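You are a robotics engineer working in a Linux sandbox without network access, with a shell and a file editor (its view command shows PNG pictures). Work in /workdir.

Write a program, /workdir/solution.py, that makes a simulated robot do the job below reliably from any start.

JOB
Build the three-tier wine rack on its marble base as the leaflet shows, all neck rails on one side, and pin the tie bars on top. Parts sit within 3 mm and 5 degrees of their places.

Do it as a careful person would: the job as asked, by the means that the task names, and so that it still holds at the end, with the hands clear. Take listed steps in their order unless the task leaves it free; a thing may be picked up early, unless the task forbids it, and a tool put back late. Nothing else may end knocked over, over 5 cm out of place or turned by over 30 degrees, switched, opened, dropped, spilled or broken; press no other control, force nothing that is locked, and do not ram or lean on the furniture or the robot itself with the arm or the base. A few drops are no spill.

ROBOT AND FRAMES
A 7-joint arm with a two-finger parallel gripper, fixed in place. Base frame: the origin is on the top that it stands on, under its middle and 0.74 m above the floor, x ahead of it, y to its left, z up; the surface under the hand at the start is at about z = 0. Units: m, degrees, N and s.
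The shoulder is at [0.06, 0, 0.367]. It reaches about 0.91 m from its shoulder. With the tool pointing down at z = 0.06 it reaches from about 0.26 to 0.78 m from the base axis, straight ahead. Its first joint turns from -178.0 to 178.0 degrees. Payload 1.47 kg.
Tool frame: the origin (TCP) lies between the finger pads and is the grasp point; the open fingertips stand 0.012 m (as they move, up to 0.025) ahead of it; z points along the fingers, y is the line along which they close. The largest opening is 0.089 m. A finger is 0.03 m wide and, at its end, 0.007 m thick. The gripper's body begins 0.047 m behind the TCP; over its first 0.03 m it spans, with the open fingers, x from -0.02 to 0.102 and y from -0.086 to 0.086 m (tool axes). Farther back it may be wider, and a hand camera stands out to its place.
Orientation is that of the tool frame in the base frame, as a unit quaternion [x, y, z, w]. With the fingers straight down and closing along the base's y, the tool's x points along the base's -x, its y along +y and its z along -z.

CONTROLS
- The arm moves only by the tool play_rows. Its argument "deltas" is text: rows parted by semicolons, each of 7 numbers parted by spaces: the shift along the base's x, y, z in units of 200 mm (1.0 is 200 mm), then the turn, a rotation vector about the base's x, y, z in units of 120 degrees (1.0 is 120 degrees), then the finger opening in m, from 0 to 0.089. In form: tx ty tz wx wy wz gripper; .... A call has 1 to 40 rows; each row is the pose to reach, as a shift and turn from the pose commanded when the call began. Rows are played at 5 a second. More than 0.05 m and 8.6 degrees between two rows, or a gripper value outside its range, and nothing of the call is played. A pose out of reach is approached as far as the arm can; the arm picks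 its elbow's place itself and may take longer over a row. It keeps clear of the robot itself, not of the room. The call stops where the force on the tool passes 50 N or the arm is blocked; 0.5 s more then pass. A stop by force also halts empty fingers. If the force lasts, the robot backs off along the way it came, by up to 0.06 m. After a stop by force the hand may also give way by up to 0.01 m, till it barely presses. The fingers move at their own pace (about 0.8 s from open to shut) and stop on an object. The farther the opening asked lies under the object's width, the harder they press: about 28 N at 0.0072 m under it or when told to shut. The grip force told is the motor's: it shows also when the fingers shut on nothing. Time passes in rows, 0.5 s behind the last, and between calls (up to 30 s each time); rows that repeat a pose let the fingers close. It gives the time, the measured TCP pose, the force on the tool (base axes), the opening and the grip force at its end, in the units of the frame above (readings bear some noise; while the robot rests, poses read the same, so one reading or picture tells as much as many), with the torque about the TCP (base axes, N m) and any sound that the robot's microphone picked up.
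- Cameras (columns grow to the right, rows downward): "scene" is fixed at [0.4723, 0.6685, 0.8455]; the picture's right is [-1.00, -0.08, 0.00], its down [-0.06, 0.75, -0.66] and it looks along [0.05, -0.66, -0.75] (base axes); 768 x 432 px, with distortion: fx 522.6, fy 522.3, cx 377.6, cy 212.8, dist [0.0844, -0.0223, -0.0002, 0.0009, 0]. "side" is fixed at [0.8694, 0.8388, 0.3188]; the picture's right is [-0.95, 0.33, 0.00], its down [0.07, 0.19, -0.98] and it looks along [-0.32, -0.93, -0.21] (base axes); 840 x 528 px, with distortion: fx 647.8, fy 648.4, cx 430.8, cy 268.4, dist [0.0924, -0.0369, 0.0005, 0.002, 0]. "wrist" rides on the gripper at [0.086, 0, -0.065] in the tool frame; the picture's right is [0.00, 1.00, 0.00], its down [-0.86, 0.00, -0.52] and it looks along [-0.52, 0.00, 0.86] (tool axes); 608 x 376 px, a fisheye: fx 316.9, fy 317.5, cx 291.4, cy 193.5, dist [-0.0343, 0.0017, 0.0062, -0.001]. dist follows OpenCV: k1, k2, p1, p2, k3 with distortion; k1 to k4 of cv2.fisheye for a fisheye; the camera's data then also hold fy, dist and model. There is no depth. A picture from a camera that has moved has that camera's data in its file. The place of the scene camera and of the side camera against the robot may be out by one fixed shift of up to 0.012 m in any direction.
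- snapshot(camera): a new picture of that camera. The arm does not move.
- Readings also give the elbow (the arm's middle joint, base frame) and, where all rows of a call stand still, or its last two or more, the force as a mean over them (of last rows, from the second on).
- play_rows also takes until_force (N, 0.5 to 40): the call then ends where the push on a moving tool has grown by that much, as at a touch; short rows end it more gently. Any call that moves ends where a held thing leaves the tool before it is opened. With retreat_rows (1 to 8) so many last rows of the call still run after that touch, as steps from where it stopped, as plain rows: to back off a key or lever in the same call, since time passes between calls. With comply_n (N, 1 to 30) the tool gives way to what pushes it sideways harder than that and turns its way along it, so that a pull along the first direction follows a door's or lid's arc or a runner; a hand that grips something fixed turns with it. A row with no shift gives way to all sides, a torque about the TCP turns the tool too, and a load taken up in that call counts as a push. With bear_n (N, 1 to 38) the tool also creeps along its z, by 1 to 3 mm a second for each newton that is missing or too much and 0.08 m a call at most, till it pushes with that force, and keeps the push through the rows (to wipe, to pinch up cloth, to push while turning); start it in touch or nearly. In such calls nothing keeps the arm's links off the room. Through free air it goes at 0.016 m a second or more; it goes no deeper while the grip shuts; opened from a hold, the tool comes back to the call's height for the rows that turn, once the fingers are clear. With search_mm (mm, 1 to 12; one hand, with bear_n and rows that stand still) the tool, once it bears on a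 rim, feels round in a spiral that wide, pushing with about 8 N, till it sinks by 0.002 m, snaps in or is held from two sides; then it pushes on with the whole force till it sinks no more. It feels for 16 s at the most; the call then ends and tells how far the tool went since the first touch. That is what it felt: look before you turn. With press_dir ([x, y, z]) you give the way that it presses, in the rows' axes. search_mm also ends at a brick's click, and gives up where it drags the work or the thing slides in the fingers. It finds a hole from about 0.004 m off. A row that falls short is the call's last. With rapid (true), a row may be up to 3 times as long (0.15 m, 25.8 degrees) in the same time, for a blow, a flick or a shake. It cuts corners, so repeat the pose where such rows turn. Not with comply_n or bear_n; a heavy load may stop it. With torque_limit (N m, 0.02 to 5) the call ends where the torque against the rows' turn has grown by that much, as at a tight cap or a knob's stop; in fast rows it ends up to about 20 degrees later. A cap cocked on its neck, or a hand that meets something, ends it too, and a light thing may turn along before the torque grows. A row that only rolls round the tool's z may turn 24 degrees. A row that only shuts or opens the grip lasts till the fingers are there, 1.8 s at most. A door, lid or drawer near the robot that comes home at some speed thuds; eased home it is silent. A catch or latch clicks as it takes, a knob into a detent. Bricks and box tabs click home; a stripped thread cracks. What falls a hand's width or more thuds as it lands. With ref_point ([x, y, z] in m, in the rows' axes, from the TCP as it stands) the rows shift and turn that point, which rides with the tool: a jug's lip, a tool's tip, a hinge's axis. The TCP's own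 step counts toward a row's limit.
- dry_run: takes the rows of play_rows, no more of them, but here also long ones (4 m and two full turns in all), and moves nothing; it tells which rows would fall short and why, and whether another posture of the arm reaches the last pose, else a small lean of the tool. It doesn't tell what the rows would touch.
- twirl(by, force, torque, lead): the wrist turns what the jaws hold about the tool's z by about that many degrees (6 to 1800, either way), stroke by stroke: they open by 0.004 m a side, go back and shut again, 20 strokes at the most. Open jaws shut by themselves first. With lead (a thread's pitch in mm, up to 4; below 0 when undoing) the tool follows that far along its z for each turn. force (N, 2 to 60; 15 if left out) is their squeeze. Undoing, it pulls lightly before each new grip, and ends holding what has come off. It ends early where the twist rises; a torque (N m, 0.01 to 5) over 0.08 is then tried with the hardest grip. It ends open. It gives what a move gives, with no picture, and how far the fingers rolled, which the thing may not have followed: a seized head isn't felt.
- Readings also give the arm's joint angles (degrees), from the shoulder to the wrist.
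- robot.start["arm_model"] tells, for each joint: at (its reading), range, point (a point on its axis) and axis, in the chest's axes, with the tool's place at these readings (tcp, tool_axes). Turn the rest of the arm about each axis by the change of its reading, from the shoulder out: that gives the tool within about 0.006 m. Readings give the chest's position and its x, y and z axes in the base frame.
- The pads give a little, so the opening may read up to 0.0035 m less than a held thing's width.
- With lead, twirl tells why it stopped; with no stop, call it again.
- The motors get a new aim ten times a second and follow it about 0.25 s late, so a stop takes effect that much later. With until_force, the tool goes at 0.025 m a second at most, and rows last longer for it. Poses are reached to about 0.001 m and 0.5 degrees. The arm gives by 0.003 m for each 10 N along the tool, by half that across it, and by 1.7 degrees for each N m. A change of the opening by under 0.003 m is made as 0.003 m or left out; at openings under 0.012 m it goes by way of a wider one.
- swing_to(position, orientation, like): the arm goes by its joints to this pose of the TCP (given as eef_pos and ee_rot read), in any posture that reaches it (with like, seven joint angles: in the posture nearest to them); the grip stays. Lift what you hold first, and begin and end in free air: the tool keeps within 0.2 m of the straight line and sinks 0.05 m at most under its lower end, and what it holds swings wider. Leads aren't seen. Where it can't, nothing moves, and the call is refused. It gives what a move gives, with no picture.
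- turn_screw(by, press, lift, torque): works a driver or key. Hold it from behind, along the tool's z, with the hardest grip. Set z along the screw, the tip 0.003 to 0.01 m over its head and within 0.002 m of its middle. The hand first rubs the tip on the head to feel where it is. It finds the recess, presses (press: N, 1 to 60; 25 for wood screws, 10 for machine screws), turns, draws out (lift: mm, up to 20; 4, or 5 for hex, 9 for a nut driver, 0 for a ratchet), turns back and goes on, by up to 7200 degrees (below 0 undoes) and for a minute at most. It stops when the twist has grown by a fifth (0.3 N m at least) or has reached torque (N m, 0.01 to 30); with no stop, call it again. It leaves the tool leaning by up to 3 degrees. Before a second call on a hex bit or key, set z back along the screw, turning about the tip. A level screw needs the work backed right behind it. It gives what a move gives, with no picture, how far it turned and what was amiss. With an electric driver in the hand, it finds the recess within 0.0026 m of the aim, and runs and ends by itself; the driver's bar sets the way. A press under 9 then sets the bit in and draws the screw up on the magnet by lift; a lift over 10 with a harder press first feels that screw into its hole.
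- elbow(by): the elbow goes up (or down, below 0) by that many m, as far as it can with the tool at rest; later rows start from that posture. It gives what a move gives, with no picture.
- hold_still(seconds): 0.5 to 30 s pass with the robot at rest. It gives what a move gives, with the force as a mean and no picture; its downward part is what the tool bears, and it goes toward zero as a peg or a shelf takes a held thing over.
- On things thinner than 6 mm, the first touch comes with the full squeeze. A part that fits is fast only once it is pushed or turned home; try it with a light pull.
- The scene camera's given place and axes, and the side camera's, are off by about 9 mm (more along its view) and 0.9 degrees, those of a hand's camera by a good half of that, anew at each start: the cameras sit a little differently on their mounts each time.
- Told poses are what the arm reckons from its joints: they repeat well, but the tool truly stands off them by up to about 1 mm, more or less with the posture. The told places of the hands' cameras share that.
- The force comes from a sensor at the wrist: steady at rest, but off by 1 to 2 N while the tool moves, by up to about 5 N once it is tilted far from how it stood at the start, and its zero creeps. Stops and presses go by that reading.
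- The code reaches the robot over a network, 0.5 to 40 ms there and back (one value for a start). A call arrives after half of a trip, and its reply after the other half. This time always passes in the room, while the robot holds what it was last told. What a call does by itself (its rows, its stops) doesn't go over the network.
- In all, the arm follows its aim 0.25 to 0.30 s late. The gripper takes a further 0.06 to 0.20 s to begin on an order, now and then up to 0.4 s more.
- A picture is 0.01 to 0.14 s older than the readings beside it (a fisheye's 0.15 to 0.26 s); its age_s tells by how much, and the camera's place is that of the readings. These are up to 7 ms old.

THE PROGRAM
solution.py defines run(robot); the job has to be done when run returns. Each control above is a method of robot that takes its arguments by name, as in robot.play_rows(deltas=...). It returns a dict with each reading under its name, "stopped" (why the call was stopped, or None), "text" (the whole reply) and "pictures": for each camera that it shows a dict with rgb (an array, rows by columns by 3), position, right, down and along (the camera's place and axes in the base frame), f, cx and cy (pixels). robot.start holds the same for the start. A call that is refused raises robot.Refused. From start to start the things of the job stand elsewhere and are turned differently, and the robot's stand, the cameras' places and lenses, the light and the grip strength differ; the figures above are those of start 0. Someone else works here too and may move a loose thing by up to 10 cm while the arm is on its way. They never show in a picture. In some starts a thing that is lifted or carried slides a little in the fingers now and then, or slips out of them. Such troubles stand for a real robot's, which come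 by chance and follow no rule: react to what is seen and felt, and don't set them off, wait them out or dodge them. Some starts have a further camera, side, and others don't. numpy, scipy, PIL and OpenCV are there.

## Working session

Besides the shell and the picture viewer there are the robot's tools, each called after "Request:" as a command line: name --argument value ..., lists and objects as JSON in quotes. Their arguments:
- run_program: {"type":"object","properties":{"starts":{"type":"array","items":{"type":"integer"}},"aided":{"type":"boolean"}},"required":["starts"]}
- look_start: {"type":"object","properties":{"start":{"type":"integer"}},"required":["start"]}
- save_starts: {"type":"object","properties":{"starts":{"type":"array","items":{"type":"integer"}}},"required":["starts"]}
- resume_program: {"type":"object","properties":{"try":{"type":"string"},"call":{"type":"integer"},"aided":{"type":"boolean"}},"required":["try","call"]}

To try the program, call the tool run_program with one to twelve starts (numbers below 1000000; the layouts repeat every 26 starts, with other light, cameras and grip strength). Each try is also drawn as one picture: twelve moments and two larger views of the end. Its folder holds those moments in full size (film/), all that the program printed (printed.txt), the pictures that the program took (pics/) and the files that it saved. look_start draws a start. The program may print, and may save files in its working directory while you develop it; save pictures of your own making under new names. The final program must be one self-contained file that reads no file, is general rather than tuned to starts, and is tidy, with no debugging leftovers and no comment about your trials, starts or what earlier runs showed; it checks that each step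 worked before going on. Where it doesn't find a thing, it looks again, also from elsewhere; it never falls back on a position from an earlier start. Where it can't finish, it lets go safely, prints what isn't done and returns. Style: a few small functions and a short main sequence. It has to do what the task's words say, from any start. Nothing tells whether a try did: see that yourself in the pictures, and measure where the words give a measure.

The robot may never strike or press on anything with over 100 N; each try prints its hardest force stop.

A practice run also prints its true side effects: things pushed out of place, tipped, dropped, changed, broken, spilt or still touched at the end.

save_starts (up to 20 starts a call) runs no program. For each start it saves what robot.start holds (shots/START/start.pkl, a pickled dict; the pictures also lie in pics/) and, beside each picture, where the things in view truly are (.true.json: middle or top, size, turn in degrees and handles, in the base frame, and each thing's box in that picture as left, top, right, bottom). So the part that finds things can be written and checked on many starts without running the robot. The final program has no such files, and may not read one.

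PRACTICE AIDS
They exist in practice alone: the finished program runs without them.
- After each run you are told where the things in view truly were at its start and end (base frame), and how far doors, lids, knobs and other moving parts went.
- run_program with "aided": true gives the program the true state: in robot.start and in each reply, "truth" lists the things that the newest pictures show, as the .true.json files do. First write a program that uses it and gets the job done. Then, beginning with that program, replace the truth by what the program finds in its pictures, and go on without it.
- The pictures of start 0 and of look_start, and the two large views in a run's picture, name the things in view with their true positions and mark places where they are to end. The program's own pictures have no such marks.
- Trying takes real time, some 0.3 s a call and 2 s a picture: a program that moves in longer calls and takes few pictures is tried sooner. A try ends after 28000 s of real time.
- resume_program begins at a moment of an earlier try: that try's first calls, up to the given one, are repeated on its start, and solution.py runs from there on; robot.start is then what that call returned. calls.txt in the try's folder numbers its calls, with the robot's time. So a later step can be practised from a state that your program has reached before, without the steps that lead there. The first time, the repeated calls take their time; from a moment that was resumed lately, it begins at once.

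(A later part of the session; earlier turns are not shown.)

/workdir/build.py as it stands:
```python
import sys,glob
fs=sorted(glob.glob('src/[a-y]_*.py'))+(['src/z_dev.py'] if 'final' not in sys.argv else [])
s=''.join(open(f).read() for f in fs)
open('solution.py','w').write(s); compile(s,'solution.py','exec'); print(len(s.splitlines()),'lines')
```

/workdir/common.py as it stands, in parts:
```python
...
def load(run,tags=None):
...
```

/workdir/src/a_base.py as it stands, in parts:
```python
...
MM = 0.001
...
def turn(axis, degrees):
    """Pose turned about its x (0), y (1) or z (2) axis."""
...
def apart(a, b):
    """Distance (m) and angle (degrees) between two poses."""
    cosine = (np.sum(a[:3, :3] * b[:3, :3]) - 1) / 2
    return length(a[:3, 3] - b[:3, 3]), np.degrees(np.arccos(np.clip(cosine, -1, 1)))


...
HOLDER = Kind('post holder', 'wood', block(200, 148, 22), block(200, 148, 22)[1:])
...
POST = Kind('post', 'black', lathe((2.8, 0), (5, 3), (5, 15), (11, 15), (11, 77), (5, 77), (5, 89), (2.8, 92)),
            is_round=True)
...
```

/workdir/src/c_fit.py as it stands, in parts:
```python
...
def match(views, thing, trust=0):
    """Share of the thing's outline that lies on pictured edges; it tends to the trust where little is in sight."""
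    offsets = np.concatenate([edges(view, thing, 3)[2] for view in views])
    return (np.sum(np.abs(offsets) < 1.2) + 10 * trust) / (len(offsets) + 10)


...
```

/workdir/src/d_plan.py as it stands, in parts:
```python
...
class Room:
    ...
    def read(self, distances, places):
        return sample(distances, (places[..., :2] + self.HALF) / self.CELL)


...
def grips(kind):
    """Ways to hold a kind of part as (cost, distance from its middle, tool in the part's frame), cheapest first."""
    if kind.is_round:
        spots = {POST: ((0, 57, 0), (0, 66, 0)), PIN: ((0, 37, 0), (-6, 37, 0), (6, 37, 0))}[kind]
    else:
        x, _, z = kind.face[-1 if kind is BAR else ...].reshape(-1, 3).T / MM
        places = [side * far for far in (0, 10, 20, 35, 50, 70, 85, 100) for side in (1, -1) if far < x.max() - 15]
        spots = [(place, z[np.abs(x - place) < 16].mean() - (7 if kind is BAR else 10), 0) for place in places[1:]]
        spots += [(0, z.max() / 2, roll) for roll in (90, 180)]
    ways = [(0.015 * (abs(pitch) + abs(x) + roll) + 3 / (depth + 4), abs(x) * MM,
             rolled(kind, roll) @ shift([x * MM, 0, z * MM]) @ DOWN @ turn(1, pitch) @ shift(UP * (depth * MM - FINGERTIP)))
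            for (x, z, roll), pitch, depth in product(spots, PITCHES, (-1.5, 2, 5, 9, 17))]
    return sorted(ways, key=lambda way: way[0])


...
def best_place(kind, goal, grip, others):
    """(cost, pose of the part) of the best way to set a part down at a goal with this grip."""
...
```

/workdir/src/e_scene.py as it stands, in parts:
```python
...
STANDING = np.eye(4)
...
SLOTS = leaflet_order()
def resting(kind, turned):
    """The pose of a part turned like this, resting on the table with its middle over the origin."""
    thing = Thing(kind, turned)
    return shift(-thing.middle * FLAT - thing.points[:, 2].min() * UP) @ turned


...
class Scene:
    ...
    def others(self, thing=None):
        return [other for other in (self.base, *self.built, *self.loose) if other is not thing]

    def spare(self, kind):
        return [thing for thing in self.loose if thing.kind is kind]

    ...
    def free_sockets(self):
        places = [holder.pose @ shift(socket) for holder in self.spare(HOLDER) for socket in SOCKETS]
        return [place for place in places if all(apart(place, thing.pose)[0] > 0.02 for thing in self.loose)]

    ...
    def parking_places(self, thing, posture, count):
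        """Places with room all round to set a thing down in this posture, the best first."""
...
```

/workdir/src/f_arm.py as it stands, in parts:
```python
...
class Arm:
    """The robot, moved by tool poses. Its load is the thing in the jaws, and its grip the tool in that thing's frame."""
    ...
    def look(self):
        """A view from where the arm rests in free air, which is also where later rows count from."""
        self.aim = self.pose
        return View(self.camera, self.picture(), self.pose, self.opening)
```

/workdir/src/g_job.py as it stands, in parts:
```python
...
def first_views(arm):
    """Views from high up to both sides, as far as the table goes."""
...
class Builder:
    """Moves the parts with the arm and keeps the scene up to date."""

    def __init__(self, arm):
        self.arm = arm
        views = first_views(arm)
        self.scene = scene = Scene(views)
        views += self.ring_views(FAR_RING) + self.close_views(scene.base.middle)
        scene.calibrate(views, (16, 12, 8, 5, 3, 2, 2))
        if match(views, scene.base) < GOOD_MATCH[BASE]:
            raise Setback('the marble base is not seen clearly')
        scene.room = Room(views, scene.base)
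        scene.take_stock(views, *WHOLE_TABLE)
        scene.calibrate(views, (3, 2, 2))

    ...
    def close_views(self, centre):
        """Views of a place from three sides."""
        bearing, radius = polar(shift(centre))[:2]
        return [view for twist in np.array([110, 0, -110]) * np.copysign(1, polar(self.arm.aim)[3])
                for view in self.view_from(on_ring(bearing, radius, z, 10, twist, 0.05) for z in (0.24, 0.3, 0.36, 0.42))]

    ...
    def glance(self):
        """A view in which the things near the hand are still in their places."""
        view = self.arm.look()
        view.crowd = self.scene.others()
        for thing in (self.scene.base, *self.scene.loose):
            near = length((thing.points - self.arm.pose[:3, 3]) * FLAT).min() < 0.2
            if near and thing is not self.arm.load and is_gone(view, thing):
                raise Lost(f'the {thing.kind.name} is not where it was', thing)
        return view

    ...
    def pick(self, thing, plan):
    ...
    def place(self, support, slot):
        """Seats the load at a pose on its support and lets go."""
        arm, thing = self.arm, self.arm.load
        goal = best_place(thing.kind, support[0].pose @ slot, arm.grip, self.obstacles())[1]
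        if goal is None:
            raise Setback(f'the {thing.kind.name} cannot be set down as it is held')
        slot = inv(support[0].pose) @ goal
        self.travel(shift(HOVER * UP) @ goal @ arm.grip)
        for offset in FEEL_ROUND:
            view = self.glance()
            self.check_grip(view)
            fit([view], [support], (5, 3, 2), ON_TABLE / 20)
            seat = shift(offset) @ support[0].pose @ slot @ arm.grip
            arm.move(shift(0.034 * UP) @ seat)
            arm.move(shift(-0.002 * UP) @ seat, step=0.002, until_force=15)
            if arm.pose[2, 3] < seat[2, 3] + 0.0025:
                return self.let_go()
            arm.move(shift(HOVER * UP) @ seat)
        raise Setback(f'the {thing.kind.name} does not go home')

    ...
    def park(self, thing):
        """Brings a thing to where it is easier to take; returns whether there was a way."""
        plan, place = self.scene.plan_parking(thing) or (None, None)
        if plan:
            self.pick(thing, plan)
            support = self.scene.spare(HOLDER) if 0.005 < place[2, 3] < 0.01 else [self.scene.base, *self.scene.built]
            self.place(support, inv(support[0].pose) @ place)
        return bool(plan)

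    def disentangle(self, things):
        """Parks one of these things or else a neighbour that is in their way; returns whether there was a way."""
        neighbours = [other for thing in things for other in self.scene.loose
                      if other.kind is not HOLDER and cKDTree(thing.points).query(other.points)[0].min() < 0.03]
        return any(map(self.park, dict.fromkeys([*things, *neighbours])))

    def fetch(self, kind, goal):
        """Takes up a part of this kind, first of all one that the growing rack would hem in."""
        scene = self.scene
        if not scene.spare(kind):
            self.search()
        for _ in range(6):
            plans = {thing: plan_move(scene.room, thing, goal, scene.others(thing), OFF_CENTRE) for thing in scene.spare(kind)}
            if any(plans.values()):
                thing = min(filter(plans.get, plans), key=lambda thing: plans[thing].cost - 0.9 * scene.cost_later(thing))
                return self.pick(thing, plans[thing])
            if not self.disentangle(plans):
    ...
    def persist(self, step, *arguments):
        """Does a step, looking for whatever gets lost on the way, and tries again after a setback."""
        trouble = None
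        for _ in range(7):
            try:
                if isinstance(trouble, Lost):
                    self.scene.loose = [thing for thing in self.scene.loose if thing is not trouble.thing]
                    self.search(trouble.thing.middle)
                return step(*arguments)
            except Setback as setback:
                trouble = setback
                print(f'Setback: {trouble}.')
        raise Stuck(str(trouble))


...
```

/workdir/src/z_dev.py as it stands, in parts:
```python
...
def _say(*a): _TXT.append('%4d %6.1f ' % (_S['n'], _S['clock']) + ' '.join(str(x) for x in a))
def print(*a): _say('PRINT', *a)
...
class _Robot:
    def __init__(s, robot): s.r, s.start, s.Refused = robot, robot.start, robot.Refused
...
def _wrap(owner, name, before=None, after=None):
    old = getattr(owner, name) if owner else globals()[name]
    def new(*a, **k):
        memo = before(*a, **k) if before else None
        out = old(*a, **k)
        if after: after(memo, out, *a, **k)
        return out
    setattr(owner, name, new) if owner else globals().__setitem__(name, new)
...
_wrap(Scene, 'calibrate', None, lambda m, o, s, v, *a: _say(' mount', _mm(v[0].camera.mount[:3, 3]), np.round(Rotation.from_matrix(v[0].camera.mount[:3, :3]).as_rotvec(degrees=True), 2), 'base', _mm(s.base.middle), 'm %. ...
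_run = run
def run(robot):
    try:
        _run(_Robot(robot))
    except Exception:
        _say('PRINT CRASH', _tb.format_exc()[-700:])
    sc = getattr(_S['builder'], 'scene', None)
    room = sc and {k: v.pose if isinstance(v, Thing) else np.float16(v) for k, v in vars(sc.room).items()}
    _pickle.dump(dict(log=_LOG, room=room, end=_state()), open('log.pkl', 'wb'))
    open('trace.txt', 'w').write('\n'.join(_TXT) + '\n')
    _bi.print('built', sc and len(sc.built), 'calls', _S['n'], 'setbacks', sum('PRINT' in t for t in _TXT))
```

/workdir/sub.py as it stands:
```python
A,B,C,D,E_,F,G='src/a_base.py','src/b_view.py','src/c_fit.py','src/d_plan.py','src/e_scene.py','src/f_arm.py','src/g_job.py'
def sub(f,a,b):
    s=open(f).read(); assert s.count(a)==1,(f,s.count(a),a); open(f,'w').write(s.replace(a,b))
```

```bash
cd /workdir; python3 - <<'E'
from sub import *
sub(D,'for roll in (90, 180)]','for roll in (90, 180, 270)]')
E
time python3 t9.py
```

```text
208 0.6225806451612903 0.798518180847168
[[0.4, 0.38], [0.41, 0.38], [0.42, 0.38], [0.43, 0.37], [0.44, 0.37], [0.45, 0.37], [0.46, 0.37], [0.47, 0.37], [0.48, 0.36], [0.49, 0.36], [0.5, 0.36]] 0.2808215618133545
211 0.5049261083743842 0.8950800895690918
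[[0.4, 0.38], [0.41, 0.38], [0.43, 0.37], [0.44, 0.37], [0.45, 0.37], [0.46, 0.37], [0.47, 0.37], [0.48, 0.36], [0.49, 0.36]] 0.20547771453857422
210 0.7491638795986622 1.1796505451202393
belly rail [ 0.656 -0.4    0.02 ] 0.7631782014922179 (np.float64(0.45), array([ 0.63, -0.12,  0.  ]), array([ 0.003, -0.   ,  0.01 ])) 0.2
tie bar [ 0.196 -0.217  0.007] 0.7159485573096946 (np.float64(0.77), array([-0.04, -0.47,  0.  ]), array([ 0.   , -0.   ,  0.005])) 0.6
tie bar [ 0.191 -0.11   0.007] 1.6 (np.float64(1.83), array([-0.04, -0.47,  0.  ]), array([-0.05 ,  0.   ,  0.005])) 0.9
neck rail [ 0.706 -0.299  0.02 ] 0.361808273297447 (np.float64(1.04), array([ 0.63, -0.12,  0.  ]), array([ 0.   , -0.   ,  0.028])) 0.3
neck rail [ 0.696 -0.258  0.011] 1.6 None 2.3
belly rail [ 0.711 -0.491  0.02 ] 1.6 (np.float64(3.77), array([ 0.63, -0.12,  0.  ]), array([-0.1  , -0.   ,  0.028])) 0.3
(np.float64(6.62), [[0.0, -0.31, -0.95, 0.58], [0.0, -0.95, 0.31, -0.17], [-1.0, -0.0, 0.0, 0.12]], [[0.707, 0.0, 0.707, -0.016], [0.707, 0.0, -0.707, 0.016], [-0.0, 1.0, 0.0, 0.02]]) 1.3
(np.float64(2.09), [[1.0, 0.0, 0.0, 0.39], [0.0, 1.0, 0.0, 0.0], [0.0, -0.0, 1.0, 0.0]], [[-0.707, 0.0, 0.707, -0.081], [0.0, 1.0, 0.0, 0.0], [-0.707, 0.0, -0.707, 0.04]]) 0.7
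real	0m10.514s
user	0m10.541s
sys	0m0.261s
```

View /workdir/v/a.png

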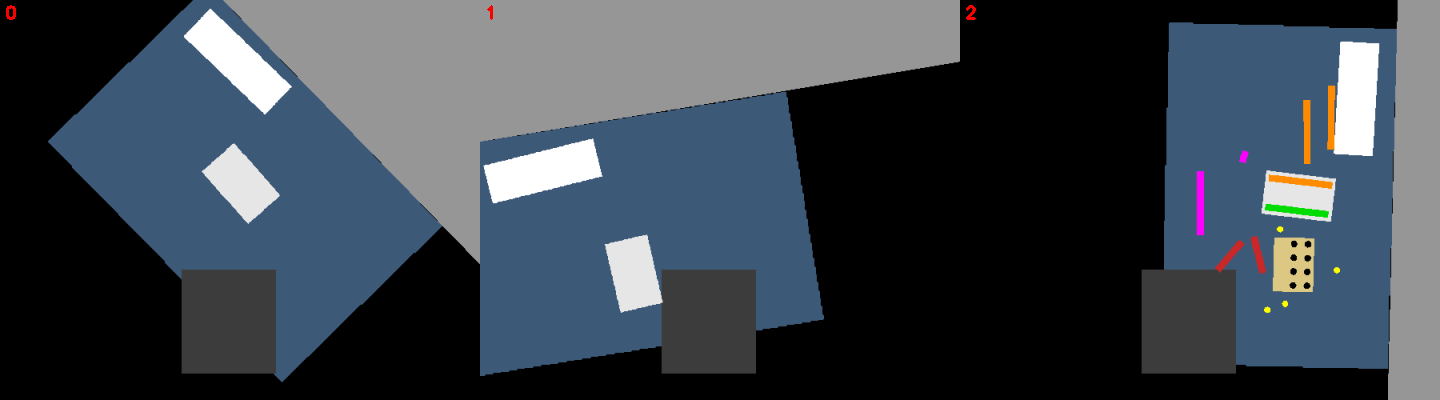

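```bash
cd /workdir; cut -c1-190 runs/010_start209/trace.txt | awk 'NR<=48'; echo ...; grep -n "let go" runs/010_start209/trace.txt | cut -c1-120
```

```text
  25   29.6  mount (-0.7 -2.3 -3.4) [-0.14 -0.13  0.13] base (419.5 -292.6 10.0) m 0.99
  38   56.5  mount (0.9 -0.5 -1.9) [-0.05 -0.17  0.37] base (416.8 -293.1 10.0) m 0.98
  38   56.5  stock 12 views; missing {} fallen [] 11s
  38   56.5  mount (1.1 -1.2 -1.4) [-0.13 -0.19  0.33] base (416.8 -293.0 10.0) m 0.98
  38   56.5 INSTALL 0 neck rail
  38   56.5  pick neck rail (719.1 -309.7 20.0) up 1.00 cost 0.48 pitch 10 tip (-3.0 0.0 13.3) open 0.037 aside (0.0 0.0) [-25.21   0.73   0.04  20.62]
  42   79.1    fit neck rail  (-0.6 0.7 -0.1) [-0.  -0.   0.1] m 0.52>0.98
  46   86.5    fit neck rail HELD (-1.0 0.0 0.4) [ 0.  -0.1 -0. ] m 0.94>0.97
  47   89.0  place
  49   91.9    fit neck rail HELD (-0.2 0.0 -0.1) [-0. -0.  0.] m 0.59>0.61
  49   91.9    fit marble base  (-0.2 0.3 -0.0) [-0.   0.   0.1] m 0.65>0.95
  51   97.8    play_rows 15    (408.0 -347.4 57.9) F [-1.2, 1.4, 2.8] T [-0.04, -0.12, 0.07] g 0.022 
  51   97.8    let go; on base (-0.4 54.9 40.0) gave (0.7 -0.2 -1.9)
  55  102.1 INSTALL 1 belly rail
  55  102.1  pick belly rail (547.7 -467.9 20.0) up 1.00 cost 0.18 pitch 0 tip (0.0 0.0 9.7) open 0.037 aside (0.0 0.0) [-4.381e+01  6.800e-01  3.000e-02  2.862e+01]
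  58  106.1    fit belly rail  (-0.9 0.3 -0.0) [-0.   0.   0.1] m 0.92>0.98
  62  113.5    fit belly rail HELD (0.6 -0.0 0.4) [-0.   0.1 -0. ] m 0.93>0.97
  63  115.9  place
  65  118.7    fit belly rail HELD (0.6 -0.0 -0.0) [-0.  -0.1  0. ] m 0.93>0.95
  65  118.7    fit marble base  (-0.5 1.2 0.0) [ 0.  -0.   0.2] m 0.08>0.08
  67  124.6    play_rows 15    (423.7 -239.3 54.3) F [-2.3, 2.2, 4.1] T [-0.1, -0.06, 0.05] g 0.022 
  67  124.6    let go; on base (0.1 -55.7 39.6) gave (-0.1 -0.7 -1.6)
  71  128.9  PARK belly rail (712.4 -359.9 20.0)
  71  128.9  pick belly rail (712.4 -359.9 20.0) up 1.00 cost 0.54 pitch 20 tip (-3.1 0.0 18.2) open 0.037 aside (0.0 0.0) [-29.05   0.74   0.04  22.69]
  74  133.5    fit belly rail  (-0.6 0.4 -0.2) [-0.   0.   0.1] m 0.88>0.98
  78  140.8    fit belly rail HELD (-0.5 -0.0 0.3) [-0.  -0.1  0. ] m 0.97>0.97
  79  143.3  place
  81  147.5    fit belly rail HELD (-0.7 0.0 0.2) [ 0.  -0.1  0. ] m 0.97>0.97
  81  147.5    fit marble base  (0.3 -1.0 0.1) [ 0.  0. -0.] m 0.52>0.95
  83  153.4    play_rows 15    (436.0 0.3 40.8) F [-0.6, 0.5, 4.0] T [-0.14, -0.03, 0.02] g 0.022 
  83  153.4    let go; on base (16.5 -294.4 19.1) gave (1.5 0.7 -0.6)
  86  157.7  PARK belly rail (701.2 -410.5 20.0)
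  86  157.7  pick belly rail (701.2 -410.5 20.0) up 1.00 cost 0.73 pitch 20 tip (-5.8 0.0 10.7) open 0.037 aside (0.0 0.0) [-3.271e+01  7.600e-01  3.000e-02  2.364e+01]
  89  163.7    fit belly rail  (-0.7 0.6 -0.3) [-0.   0.   0.1] m 0.70>0.98
  93  171.1    fit belly rail HELD (-0.2 -0.0 0.5) [ 0. -0. -0.] m 0.97>0.97
  94  173.5  place
  97  182.0    fit belly rail HELD (0.1 -0.0 -0.2) [-0.   0.1  0. ] m 0.62>0.57
  97  182.0    fit marble base  (0.0 0.0 0.0) [0. 0. 0.] m 0.00>0.00
  99  187.8    play_rows 15    (7.6 -476.0 34.0) F [-0.1, 0.4, 2.8] T [0.15, 0.11, 0.02] g 0.022 
  99  187.8    let go; on base (376.4 239.7 19.8) gave (0.7 0.2 -1.6)
 102  192.1 INSTALL 2 post
 102  192.1  pick post (161.1 -324.2 53.0) up 1.00 cost 0.14 pitch 0 tip (0.0 0.0 40.0) open 0.037 aside (0.0 0.0) [-7.269e+01  3.400e-01  7.000e-02  8.140e+00]
 105  199.4    fit post  (-0.3 0.3 -0.0) [ 0.  0. -0.] m 0.84>0.85
 109  206.8    fit post HELD (-0.2 -0.0 0.5) [ 0.  -0.2  0. ] m 0.27>0.30
 110  209.2  place
 114  214.6    fit post HELD (-0.5 -0.0 0.7) [-0.  -0.2  0. ] m 0.74>0.89
 114  214.6    fit marble base  (-0.2 -0.4 -0.0) [ 0.  0. -0.] m 0.46>0.49
 116  220.4    play_rows 15    (510.0 -362.2 111.0) F [-1.3, 0.3, 4.9] T [0.11, 0.05, 0.03] g 0.0216 
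...
13:  51   97.8    let go; on base (-0.4 54.9 40.0) gave (0.7 -0.2 -1.9)
22:  67  124.6    let go; on base (0.1 -55.7 39.6) gave (-0.1 -0.7 -1.6)
31:  83  153.4    let go; on base (16.5 -294.4 19.1) gave (1.5 0.7 -0.6)
40:  99  187.8    let go; on base (376.4 239.7 19.8) gave (0.7 0.2 -1.6)
49: 116  220.4    let go; on base (-102.4 55.4 92.0) gave (0.6 0.1 -3.0)
58: 132  250.2    let go; on base (-102.8 -54.2 91.4) gave (0.9 0.5 -2.4)
67: 148  279.6    let go; on base (102.5 55.9 90.7) gave (0.3 1.0 -1.7)
76: 164  306.9    let go; on base (101.4 -55.1 90.8) gave (0.4 -0.4 -1.8)
85: 180  336.6    let go; on base (-1.0 55.6 142.4) gave (0.9 0.6 -2.4)
94: 200  368.4    let go; on base (-0.1 -55.1 141.1) gave (0.1 -0.1 -1.1)
103: 218  401.2    let go; on base (-102.9 55.2 192.8) gave (0.8 -0.2 -1.8)
112: 236  435.9    let go; on base (-102.2 -54.7 192.9) gave (0.3 0.2 -1.9)
121: 253  466.3    let go; on base (102.2 55.5 192.8) gave (0.1 0.5 -1.8)
130: 269  495.4    let go; on base (101.4 -54.6 192.6) gave (0.6 0.0 -1.6)
139: 286  527.4    let go; on base (-0.4 55.6 243.3) gave (0.6 0.6 -1.2)
148: 305  560.8    let go; on base (-0.3 -54.1 244.3) gave (0.2 0.9 -2.3)
157: 325  593.5    let go; on base (-101.9 0.3 271.2) gave (0.3 0.2 -2.2)
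166: 343  624.0    let go; on base (102.1 0.5 270.4) gave (0.2 0.0 -1.5)
317: 529  927.4    let go; on base (-103.3 57.9 268.5) gave (0.3 -0.9 0.0)
327: 545  960.0    let go; on base (-102.2 -54.9 268.4) gave (0.1 -0.2 0.1)
```

```bash
cd /workdir; python3 - <<'E'
from sub import *
sub(G,'''    def __init__(self, arm):
        self.arm = arm
        views = first_views(arm)
''','''    def __init__(self, arm):
        self.arm, self.scene = arm, None

    def survey(self):
        """Finds the base, the room and the parts."""
        views = first_views(self.arm)
''')
sub(G,'seat[2, 3] + 0.0025:','seat[2, 3] + 0.0035:')
sub(G,'''            self.pick(thing, plan)
            support = self.scene.spare(HOLDER) if 0.005 < place[2, 3] < 0.01 else [self.scene.base, *self.scene.built]
            self.place(support, inv(support[0].pose) @ place)
        return bool(plan)
''','''            self.pick(thing, plan)
            self.set_down(place)
        return bool(plan)

    def set_down(self, place):
        """Leaves the load at a place on the table or in the holder."""
        scene = self.scene
        in_holder = any(apart(place, socket)[0] < MM for socket in scene.free_sockets())
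        support = scene.spare(HOLDER) if in_holder else [scene.base, *scene.built]
        self.place(support, inv(support[0].pose) @ place)

    def free_hand(self):
        """Sets down whatever is in the jaws."""
        arm, scene = self.arm, self.scene
        if arm.load:
            kind, obstacles = arm.load.kind, self.obstacles()
            postures = [STANDING] * (kind is not POST) + [resting(kind, turn(0, 90))]
            places = scene.free_sockets() * kind.is_round
            places += [place for posture in postures for place in scene.parking_places(arm.load, posture, 24)]
            self.set_down(min(places, key=lambda place: best_place(kind, place, arm.grip, obstacles)[0] == np.inf))
''')
sub(G,'''        view = self.arm.look()
        view.crowd = scene.others()
        match([view], thing)
''','''        self.misplaced([self.arm.look()], [thing])

    def misplaced(self, views, things):
        for view in views:
            view.crowd = self.scene.others()
        return [round(float(match(views, thing, trust=1)), 2) for thing in things]
''')
s=open(G).read()
s=s[:s.index('def run(robot):')]+'''def run(robot):
    builder = Builder(Arm(robot))
    try:
        builder.persist(builder.survey)
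        for number, (kind, slot) in enumerate(SLOTS):
            if number == 2:
                builder.persist(builder.make_room)
            builder.persist(builder.install, kind, slot)
        builder.misplaced(builder.close_views(builder.scene.base.middle), builder.scene.built)
    except Stuck as reason:
        print(f'Not done: {reason}')
        builder.persist(builder.free_hand)


'''
s=s.replace("for _ in range(7):\n            try:","for _ in range(5):\n            try:")
open(G,'w').write(s)
sub('src/z_dev.py',"_run = run\n","_wrap(Builder, 'misplaced', None, lambda m, o, *a: _say('   seen', o))\n_run = run\n")
E
python3 build.py
```

```text
1219 lines
```

Request:
run_program --starts '[212,213,214,215,216,217,218,219]'

```text
start 212: the program ran to its end; ended at 995 s after 527 calls; force stops 0; side effects: none; picture: runs/011_start212/film.png
truly, at the start (base frame, m): marble base middle [0.51, 0.198, 0.018], turned 124.0 degrees; neck rail middle [0.723, 0.29, 0.02], turned -145.0 degrees; belly rail middle [0.782, 0.27, 0.02], turned -140.0 degrees; rack post middle [0.457, -0.12, 0.053], turned -138.0 degrees; rack post middle [0.419, -0.155, 0.053], turned -138.0 degrees; rack post middle [0.38, -0.19, 0.053], turned -138.0 degrees; rack post middle [0.342, -0.225, 0.053], turned -138.0 degrees; neck rail middle [0.707, 0.412, 0.02], turned 15.0 degrees; belly rail middle [0.87, 0.149, 0.02], turned -138.0 degrees; rack post middle [0.492, -0.159, 0.053], turned -138.0 degrees; rack post middle [0.454, -0.194, 0.053], turned -138.0 degrees; rack post middle [0.415, -0.229, 0.053], turned -138.0 degrees; rack post middle [0.377, -0.264, 0.053], turned -138.0 degrees; neck rail middle [0.849, 0.252, 0.02], turned 34.0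 degrees; belly rail middle [0.653, -0.11, 0.02], turned -22.0 degrees; tie bar middle [0.385, 0.082, 0.007], turned -43.0 degrees
truly, at the end (base frame, m): marble base middle [0.51, 0.198, 0.018], turned 124.0 degrees; neck rail middle [0.482, 0.168, 0.131], turned 124.0 degrees; belly rail middle [0.555, 0.229, 0.04], turned 125.0 degrees; rack post middle [0.613, 0.146, 0.091], turned -117.0 degrees; rack post middle [0.497, 0.313, 0.091], turned -102.0 degrees; rack post middle [0.612, 0.142, 0.173], turned -62.0 degrees; rack post middle [0.326, 0.15, 0.011], turned -35.0 degrees; neck rail middle [0.465, 0.167, 0.04], turned -56.0 degrees; belly rail middle [0.524, 0.082, 0.08], turned -56.0 degrees; rack post middle [0.414, 0.251, 0.092], turned -101.0 degrees; rack post middle [0.559, 0.084, 0.168], turned -127.0 degrees; rack post middle [0.454, 0.226, 0.031], turned -151.0 degrees; rack post middle [0.498, 0.314, 0.193], turned -70.0 degrees; neck rail middle [0.636, 0.062, 0.02], turned 51.0 degrees; belly rail middle [0.556, 0.23, 0.142], turned -56.0 degrees; tie bar middle [0.385, 0.082, 0.007], turned -43.0 degrees
built 12 calls 527 setbacks 15

start 213: the program ran to its end; ended at 870 s after 461 calls; force stops 0; side effects: none; picture: runs/011_start213/film.png
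truly, at the start (base frame, m): marble base middle [0.444, -0.305, 0.018], turned 178.0 degrees; neck rail middle [0.715, -0.27, 0.02], turned 165.0 degrees; belly rail middle [0.741, -0.396, 0.02], turned 172.0 degrees; rack post middle [0.264, -0.404, 0.053], turned 176.0 degrees; rack post middle [0.212, -0.4, 0.053], turned 176.0 degrees; rack post middle [0.161, -0.397, 0.053], turned 176.0 degrees; rack post middle [0.109, -0.393, 0.053], turned 176.0 degrees; neck rail middle [0.694, -0.077, 0.02], turned 20.0 degrees; belly rail middle [0.701, -0.458, 0.02], turned 178.0 degrees; rack post middle [0.261, -0.456, 0.053], turned 176.0 degrees; rack post middle [0.209, -0.452, 0.053], turned 176.0 degrees; rack post middle [0.157, -0.449, 0.053], turned 176.0 degrees; rack post middle [0.105, -0.445, 0.053], turned 176.0 degrees; neck rail middle [0.786, -0.345, 0.02], turned 175.0 degrees; belly rail middle [0.709, -0.503, 0.02], turned 176.0 degrees; tie bar middle [0.281, -0.066, 0.007], turned 86.0 degrees
truly, at the end (base frame, m): marble base middle [0.444, -0.305, 0.018], turned 178.0 degrees; neck rail middle [0.442, -0.362, 0.142], turned 178.0 degrees; belly rail middle [0.446, -0.251, 0.04], turned 178.0 degrees; rack post middle [0.543, -0.365, 0.091], turned -167.0 degrees; rack post middle [0.339, -0.357, 0.091], turned 177.0 degrees; rack post middle [0.544, -0.365, 0.193], turned -167.0 degrees; rack post middle [0.549, -0.256, 0.193], turned -137.0 degrees; neck rail middle [0.442, -0.362, 0.244], turned -3.0 degrees; belly rail middle [0.447, -0.252, 0.142], turned 178.0 degrees; rack post middle [0.548, -0.256, 0.091], turned -167.0 degrees; rack post middle [0.345, -0.247, 0.091], turned 177.0 degrees; rack post middle [0.34, -0.358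, 0.193], turned 178.0 degrees; rack post middle [0.346, -0.248, 0.193], turned -152.0 degrees; neck rail middle [0.441, -0.361, 0.04], turned 178.0 degrees; belly rail middle [0.447, -0.253, 0.244], turned -2.0 degrees; tie bar middle [0.344, -0.304, 0.271], turned 87.0 degrees
built 19 calls 461 setbacks 7

start 214: the program ran to its end; ended at 218 s after 118 calls; force stops 0; side effects: none; picture: runs/011_start214/film.png
truly, at the start (base frame, m): marble base middle [0.421, -0.326, 0.018], turned -91.0 degrees; neck rail middle [0.763, -0.098, 0.02], turned 163.0 degrees; belly rail middle [0.665, 0.101, 0.02], turned 3.0 degrees; rack post middle [0.226, -0.262, 0.053], turned -179.0 degrees; rack post middle [0.174, -0.263, 0.053], turned -179.0 degrees; rack post middle [0.122, -0.263, 0.053], turned -179.0 degrees; rack post middle [0.07, -0.264, 0.053], turned -179.0 degrees; neck rail middle [0.469, -0.045, 0.02], turned -103.0 degrees; belly rail middle [0.711, -0.282, 0.02], turned -174.0 degrees; rack post middle [0.227, -0.314, 0.053], turned -179.0 degrees; rack post middle [0.175, -0.315, 0.053], turned -179.0 degrees; rack post middle [0.123, -0.315, 0.053], turned -179.0 degrees; rack post middle [0.071, -0.316, 0.053], turned -179.0 degrees; neck rail middle [0.7, -0.2, 0.02], turned 179.0 degrees; belly rail middle [0.761, -0.342, 0.02], turned -168.0 degrees; tie bar middle [0.158, -0.092, 0.007], turned -88.0 degrees
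truly, at the end (base frame, m): marble base middle [0.421, -0.326, 0.018], turned -91.0 degrees; neck rail middle [0.763, -0.098, 0.02], turned 163.0 degrees; belly rail middle [0.665, 0.101, 0.02], turned 3.0 degrees; rack post middle [0.364, -0.428, 0.091], turned 163.0 degrees; rack post middle [0.174, -0.263, 0.053], turned -179.0 degrees; rack post middle [0.122, -0.263, 0.053], turned -179.0 degrees; rack post middle [0.07, -0.264, 0.053], turned -179.0 degrees; neck rail middle [0.469, -0.045, 0.02], turned -103.0 degrees; belly rail middle [0.711, -0.282, 0.02], turned -174.0 degrees; rack post middle [0.173, -0.211, 0.053], turned 166.0 degrees; rack post middle [0.175, -0.315, 0.053], turned -179.0 degrees; rack post middle [0.123, -0.315, 0.053], turned -179.0 degrees; rack post middle [0.071, -0.316, 0.053], turned -179.0 degrees; neck rail middle [0.366, -0.325, 0.04], turned 88.0 degrees; belly rail middle [0.476, -0.327, 0.04], turned 88.0 degrees; tie bar middle [0.158, -0.092, 0.007], turned -88.0 degrees
built 3 calls 118 setbacks 6

start 215: the program ran to its end; ended at 753 s after 418 calls; force stops 0; side effects: none; picture: runs/011_start215/film.png
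truly, at the start (base frame, m): marble base middle [0.407, -0.162, 0.018], turned -176.0 degrees; neck rail middle [0.665, 0.035, 0.02], turned 155.0 degrees; belly rail middle [0.699, -0.251, 0.02], turned 178.0 degrees; rack post middle [0.175, -0.243, 0.053], turned -179.0 degrees; rack post middle [0.123, -0.244, 0.053], turned -179.0 degrees; rack post middle [0.071, -0.246, 0.053], turned -179.0 degrees; rack post middle [0.019, -0.247, 0.053], turned -179.0 degrees; neck rail middle [0.698, -0.125, 0.02], turned 164.0 degrees; belly rail middle [0.71, -0.299, 0.02], turned 177.0 degrees; rack post middle [0.176, -0.295, 0.053], turned -179.0 degrees; rack post middle [0.124, -0.296, 0.053], turned -179.0 degrees; rack post middle [0.072, -0.298, 0.053], turned -179.0 degrees; rack post middle [0.02, -0.299, 0.053], turned -179.0 degrees; neck rail middle [0.698, -0.202, 0.02], turned 175.0 degrees; belly rail middle [0.695, -0.396, 0.02], turned 178.0 degrees; tie bar middle [0.188, -0.062, 0.007], turned -48.0 degrees
truly, at the end (base frame, m): marble base middle [0.407, -0.162, 0.018], turned -176.0 degrees; neck rail middle [0.403, -0.364, 0.027], turned 167.0 degrees; belly rail middle [0.492, -0.377, 0.011], turned -154.0 degrees; rack post middle [0.61, -0.282, 0.011], turned -51.0 degrees; rack post middle [0.275, -0.268, 0.023], turned 109.0 degrees; rack post middle [0.283, -0.159, 0.056], turned 157.0 degrees; rack post middle [0.313, -0.257, 0.091], turned -122.0 degrees; neck rail middle [0.403, -0.107, 0.04], turned -176.0 degrees; belly rail middle [0.413, -0.234, 0.04], turned -167.0 degrees; rack post middle [0.482, -0.139, 0.071], turned -174.0 degrees; rack post middle [0.153, -0.564, 0.011], turned 22.0 degrees; rack post middle [0.473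, -0.423, 0.011], turned 106.0 degrees; rack post middle [0.469, -0.28, 0.017], turned -164.0 degrees; neck rail middle [0.383, -0.205, 0.058], turned -176.0 degrees; belly rail middle [0.462, -0.578, 0.013], turned -175.0 degrees; tie bar middle [0.546, -0.032, 0.007], turned -71.0 degrees
built 20 calls 418 setbacks 3

start 216: the program ran to its end; ended at 803 s after 431 calls; force stops 0; side effects: none; picture: runs/011_start216/film.png
truly, at the start (base frame, m): marble base middle [0.488, -0.07, 0.018], turned 102.0 degrees; neck rail middle [0.768, -0.004, 0.02], turned -173.0 degrees; belly rail middle [0.773, -0.157, 0.02], turned -170.0 degrees; rack post middle [0.366, -0.224, 0.053], turned -168.0 degrees; rack post middle [0.315, -0.235, 0.053], turned -168.0 degrees; rack post middle [0.264, -0.245, 0.053], turned -168.0 degrees; rack post middle [0.213, -0.255, 0.053], turned -168.0 degrees; neck rail middle [0.79, -0.092, 0.02], turned -164.0 degrees; belly rail middle [0.801, -0.216, 0.02], turned -171.0 degrees; rack post middle [0.376, -0.275, 0.053], turned -168.0 degrees; rack post middle [0.325, -0.285, 0.053], turned -168.0 degrees; rack post middle [0.274, -0.296, 0.053], turned -168.0 degrees; rack post middle [0.223, -0.306, 0.053], turned -168.0 degrees; neck rail middle [0.706, 0.135, 0.02], turned -144.0 degrees; belly rail middle [0.768, -0.281, 0.02], turned -175.0 degrees; tie bar middle [0.267, 0.002, 0.007], turned -68.0 degrees
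truly, at the end (base frame, m): marble base middle [0.488, -0.07, 0.018], turned 102.0 degrees; neck rail middle [0.436, -0.082, 0.244], turned 102.0 degrees; belly rail middle [0.543, -0.058, 0.142], turned 102.0 degrees; rack post middle [0.456, -0.183, 0.091], turned -153.0 degrees; rack post middle [0.413, 0.018, 0.091], turned -138.0 degrees; rack post middle [0.457, -0.182, 0.193], turned -153.0 degrees; rack post middle [0.564, -0.159, 0.193], turned -123.0 degrees; neck rail middle [0.434, -0.082, 0.04], turned 102.0 degrees; belly rail middle [0.541, -0.059, 0.04], turned 102.0 degrees; rack post middle [0.563, -0.159, 0.091], turned -153.0 degrees; rack post middle [0.521, 0.041, 0.091], turned -122.0 degrees; rack post middle [0.415, 0.017, 0.193], turned -138.0 degrees; rack post middle [0.522, 0.041, 0.193], turned -91.0 degrees; neck rail middle [0.435, -0.083, 0.142], turned 102.0 degrees; belly rail middle [0.543, -0.06, 0.244], turned -78.0 degrees; tie bar middle [0.469, 0.029, 0.271], turned 12.0 degrees
built 20 calls 431 setbacks 0

start 217: the program ran to its end; ended at 843 s after 455 calls; force stops 0; side effects: none; picture: runs/011_start217/film.png
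truly, at the start (base frame, m): marble base middle [0.549, 0.076, 0.018], turned -12.0 degrees; neck rail middle [0.342, 0.329, 0.02], turned 22.0 degrees; belly rail middle [0.721, 0.28, 0.02], turned -131.0 degrees; rack post middle [0.419, -0.095, 0.053], turned -128.0 degrees; rack post middle [0.387, -0.136, 0.053], turned -128.0 degrees; rack post middle [0.355, -0.177, 0.053], turned -128.0 degrees; rack post middle [0.323, -0.218, 0.053], turned -128.0 degrees; neck rail middle [0.609, 0.388, 0.02], turned -106.0 degrees; belly rail middle [0.818, 0.299, 0.02], turned 53.0 degrees; rack post middle [0.46, -0.128, 0.053], turned -128.0 degrees; rack post middle [0.428, -0.168, 0.053], turned -128.0 degrees; rack post middle [0.396, -0.209, 0.053], turned -128.0 degrees; rack post middle [0.364, -0.25, 0.053], turned -128.0 degrees; neck rail middle [0.699, 0.342, 0.02], turned -135.0 degrees; belly rail middle [0.827, 0.217, 0.02], turned -122.0 degrees; tie bar middle [0.201, 0.032, 0.007], turned 132.0 degrees
truly, at the end (base frame, m): marble base middle [0.549, 0.076, 0.018], turned -12.0 degrees; neck rail middle [0.538, 0.022, 0.04], turned -12.0 degrees; belly rail middle [0.562, 0.13, 0.244], turned 168.0 degrees; rack post middle [0.638, 0.001, 0.091], turned -131.0 degrees; rack post middle [0.439, 0.043, 0.091], turned -132.0 degrees; rack post middle [0.638, 0.001, 0.193], turned -132.0 degrees; rack post middle [0.662, 0.109, 0.193], turned -72.0 degrees; neck rail middle [0.539, 0.022, 0.142], turned 168.0 degrees; belly rail middle [0.562, 0.13, 0.142], turned -12.0 degrees; rack post middle [0.662, 0.108, 0.091], turned -118.0 degrees; rack post middle [0.463, 0.152, 0.091], turned -117.0 degrees; rack post middle [0.439, 0.044, 0.193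], turned -133.0 degrees; rack post middle [0.463, 0.152, 0.193], turned -72.0 degrees; neck rail middle [0.539, 0.023, 0.244], turned 168.0 degrees; belly rail middle [0.561, 0.13, 0.04], turned 167.0 degrees; tie bar middle [0.451, 0.099, 0.271], turned -102.0 degrees
built 20 calls 455 setbacks 1

start 218: the program ran to its end; ended at 779 s after 428 calls; force stops 0; side effects: none; picture: runs/011_start218/film.png
truly, at the start (base frame, m): marble base middle [0.496, -0.146, 0.018], turned 112.0 degrees; neck rail middle [0.616, 0.114, 0.02], turned 30.0 degrees; belly rail middle [0.794, -0.211, 0.02], turned -171.0 degrees; rack post middle [0.35, -0.289, 0.053], turned -175.0 degrees; rack post middle [0.298, -0.293, 0.053], turned -175.0 degrees; rack post middle [0.246, -0.298, 0.053], turned -175.0 degrees; rack post middle [0.194, -0.302, 0.053], turned -175.0 degrees; neck rail middle [0.804, -0.037, 0.02], turned -163.0 degrees; belly rail middle [0.85, -0.242, 0.02], turned -170.0 degrees; rack post middle [0.354, -0.34, 0.053], turned -175.0 degrees; rack post middle [0.303, -0.345, 0.053], turned -175.0 degrees; rack post middle [0.251, -0.35, 0.053], turned -175.0 degrees; rack post middle [0.199, -0.354, 0.053], turned -175.0 degrees; neck rail middle [0.814, -0.125, 0.02], turned 174.0 degrees; belly rail middle [0.701, -0.329, 0.02], turned 16.0 degrees; tie bar middle [0.276, -0.077, 0.007], turned -171.0 degrees
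truly, at the end (base frame, m): marble base middle [0.496, -0.146, 0.018], turned 112.0 degrees; neck rail middle [0.446, -0.167, 0.142], turned -68.0 degrees; belly rail middle [0.548, -0.127, 0.244], turned 111.0 degrees; rack post middle [0.484, -0.262, 0.091], turned -173.0 degrees; rack post middle [0.407, -0.072, 0.091], turned -143.0 degrees; rack post middle [0.483, -0.262, 0.193], turned -173.0 degrees; rack post middle [0.585, -0.221, 0.193], turned -128.0 degrees; neck rail middle [0.445, -0.167, 0.04], turned 112.0 degrees; belly rail middle [0.547, -0.126, 0.142], turned 111.0 degrees; rack post middle [0.585, -0.22, 0.091], turned -158.0 degrees; rack post middle [0.509, -0.031, 0.091], turned -143.0 degrees; rack post middle [0.409, -0.072, 0.193], turned -143.0 degrees; rack post middle [0.511, -0.031, 0.193], turned -113.0 degrees; neck rail middle [0.446, -0.167, 0.244], turned 112.0 degrees; belly rail middle [0.547, -0.125, 0.04], turned -68.0 degrees; tie bar middle [0.46, -0.053, 0.271], turned -159.0 degrees
built 20 calls 428 setbacks 0

start 219: the program ran to its end; ended at 352 s after 191 calls; force stops 0; side effects: none; picture: runs/011_start219/film.png
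truly, at the start (base frame, m): marble base middle [0.403, -0.124, 0.018], turned 2.0 degrees; neck rail middle [0.729, -0.034, 0.02], turned 44.0 degrees; belly rail middle [0.752, -0.288, 0.02], turned -180.0 degrees; rack post middle [0.256, -0.438, 0.053], turned 167.0 degrees; rack post middle [0.205, -0.426, 0.053], turned 167.0 degrees; rack post middle [0.155, -0.414, 0.053], turned 167.0 degrees; rack post middle [0.104, -0.402, 0.053], turned 167.0 degrees; neck rail middle [0.738, -0.168, 0.02], turned 176.0 degrees; belly rail middle [0.716, -0.338, 0.02], turned -175.0 degrees; rack post middle [0.244, -0.488, 0.053], turned 167.0 degrees; rack post middle [0.193, -0.476, 0.053], turned 167.0 degrees; rack post middle [0.143, -0.465, 0.053], turned 167.0 degrees; rack post middle [0.092, -0.453, 0.053], turned 167.0 degrees; neck rail middle [0.692, -0.241, 0.02], turned -177.0 degrees; belly rail middle [0.788, -0.411, 0.02], turned 172.0 degrees; tie bar middle [0.137, -0.152, 0.007], turned 173.0 degrees
truly, at the end (base frame, m): marble base middle [0.403, -0.124, 0.018], turned 2.0 degrees; neck rail middle [0.401, -0.07, 0.04], turned 2.0 degrees; belly rail middle [0.406, -0.179, 0.04], turned -178.0 degrees; rack post middle [0.304, -0.183, 0.091], turned -178.0 degrees; rack post middle [0.503, -0.066, 0.091], turned -148.0 degrees; rack post middle [0.155, -0.414, 0.053], turned 167.0 degrees; rack post middle [0.104, -0.402, 0.053], turned 167.0 degrees; neck rail middle [0.738, -0.168, 0.02], turned 176.0 degrees; belly rail middle [0.716, -0.338, 0.02], turned -175.0 degrees; rack post middle [0.3, -0.073, 0.091], turned -148.0 degrees; rack post middle [0.508, -0.176, 0.091], turned -163.0 degrees; rack post middle [0.143, -0.465,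 0.053], turned 167.0 degrees; rack post middle [0.092, -0.453, 0.053], turned 167.0 degrees; neck rail middle [0.692, -0.241, 0.02], turned -177.0 degrees; belly rail middle [0.449, -0.431, 0.02], turned 87.0 degrees; tie bar middle [-0.039, -0.47, 0.007], turned 78.0 degrees
built 6 calls 191 setbacks 6
```

```bash
cd /workdir; for s in 212 213 214 215 216 217 218 219; do echo == $s; grep -E "PRINT|stock|PARK" runs/011_start$s/trace.txt | cut -c1-170; done
```

```text
== 212
  36   54.5  stock 12 views; missing {} fallen [] 11s
  42   82.6 PRINT Setback: the neck rail could not be gripped.
  51  100.1  stock 3 views; missing {} fallen [] 0s
  62  122.7 PRINT Setback: the neck rail slipped out of the fingers.
  74  144.7  stock 3 views; missing {} fallen [] 0s
 115  221.9  PARK neck rail (849.4 251.8 20.0)
 135  262.1  PARK belly rail (870.6 148.3 20.0)
 145  288.4 PRINT Setback: out of reach, approached as far as the arm can.
 315  610.3 PRINT Setback: the post does not go home.
 340  657.3 PRINT Setback: the post does not go home.
 365  699.7 PRINT Setback: the post does not go home.
 425  798.8 PRINT Setback: the post does not go home.
 450  838.0 PRINT Setback: the post does not go home.
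 483  895.0 PRINT Setback: the post slipped out of the fingers.
 492  912.0  stock 3 views; missing {} fallen [('post', '(325.4 150.2 11.0)')] 1s
 512  952.0  PARK neck rail (636.4 61.3 19.9)
 512  952.0  PARK pin (522.9 -12.6 22.0)
 527  995.0  PARK neck rail (636.4 61.3 19.9)
 527  995.0 PRINT Setback: there is no neck rail that can be taken.
 527  995.0  PARK neck rail (636.4 61.3 19.9)
 527  995.0 PRINT Setback: there is no neck rail that can be taken.
 527  995.0  PARK neck rail (636.4 61.3 19.9)
 527  995.0 PRINT Setback: there is no neck rail that can be taken.
 527  995.0  PARK neck rail (636.4 61.3 19.9)
 527  995.0 PRINT Setback: there is no neck rail that can be taken.
 527  995.0  PARK neck rail (636.4 61.3 19.9)
 527  995.0 PRINT Setback: there is no neck rail that can be taken.
 527  995.0 PRINT Not done: there is no neck rail that can be taken
== 213
  35   51.7  stock 12 views; missing {} fallen [] 11s
  82  147.1  PARK belly rail (701.7 -458.3 20.0)
  97  180.3  PARK belly rail (709.7 -504.3 20.0)
 116  224.9  PARK tie bar (460.2 -511.0 7.0)
 357  663.4 PRINT Setback: the tie bar slipped out of the fingers.
 366  679.8  stock 3 views; missing {} fallen [] 0s
 454  857.2 PRINT Setback: the pin slipped out of the fingers.
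 461  869.7  stock 3 views; missing {} fallen [('pin', '(424.3 -186.2 8.8)')] 1s
 461  869.7  PARK pin (424.3 -186.2 8.8)
 461  869.7 PRINT Setback: there is no pin that can be taken.
 461  869.7  PARK pin (424.3 -186.2 8.8)
 461  869.7 PRINT Setback: there is no pin that can be taken.
 461  869.7  PARK pin (424.3 -186.2 8.8)
 461  869.7 PRINT Setback: there is no pin that can be taken.
 461  869.7  PARK pin (424.3 -186.2 8.8)
 461  869.7 PRINT Setback: there is no pin that can be taken.
 461  869.7 PRINT Not done: there is no pin that can be taken
== 214
  38   57.2  stock 12 views; missing {'pin': 2} fallen [] 14s
  74  140.4  PARK tie bar (157.9 -92.5 7.0)
 105  197.4 PRINT Setback: out of reach, approached as far as the arm can.
 106  198.2 PRINT Setback: out of reach, approached as far as the arm can.
 107  199.0 PRINT Setback: out of reach, approached as far as the arm can.
 108  199.8 PRINT Setback: out of reach, approached as far as the arm can.
 109  200.6 PRINT Setback: out of reach, approached as far as the arm can.
 109  200.6 PRINT Not done: out of reach, approached as far as the arm can
== 215
  37   53.0  stock 12 views; missing {} fallen [] 11s
  73  126.1  PARK tie bar (186.7 -60.7 7.0)
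 292  525.8 PRINT Setback: stopped in row 19: the arm was blocked (forearm on something outside); the commanded pose is now the measured one.
 298  535.1 PRINT Setback: stopped in row 19: the arm was blocked (forearm on something outside); the commanded pose is now the measured one.
 304  545.2 PRINT Setback: stopped in row 19: the arm was blocked (forearm on something outside); the commanded pose is now the measured one.
== 216
  44   61.1  stock 12 views; missing {} fallen [] 11s
  83  146.1  PARK belly rail (768.0 -280.4 20.0)
== 217
  53   73.3  stock 13 views; missing {} fallen [] 11s
  92  155.7  PARK belly rail (815.8 301.0 20.0)
 100  174.7 PRINT Setback: the belly rail could not be gripped.
 110  193.4  stock 3 views; missing {} fallen [] 0s
 110  193.4  PARK belly rail (862.6 329.2 20.0)
 130  233.5  PARK tie bar (199.7 31.4 7.0)
== 218
  32   47.9  stock 11 views; missing {} fallen [] 10s
  69  127.2  PARK belly rail (794.4 -210.6 20.0)
  84  157.1  PARK belly rail (850.6 -241.2 20.0)
== 219
  33   51.6  stock 12 views; missing {} fallen [] 11s
  67  123.8  PARK belly rail (789.0 -411.5 20.0)
  85  162.6  PARK tie bar (137.9 -152.3 7.0)
 187  348.0 PRINT Setback: out of reach, approached as far as the arm can.
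 188  349.2 PRINT Setback: out of reach, approached as far as the arm can.
 189  350.0 PRINT Setback: out of reach, approached as far as the arm can.
 190  351.0 PRINT Setback: out of reach, approached as far as the arm can.
 191  351.8 PRINT Setback: out of reach, approached as far as the arm can.
 191  351.8 PRINT Not done: out of reach, approached as far as the arm can
```

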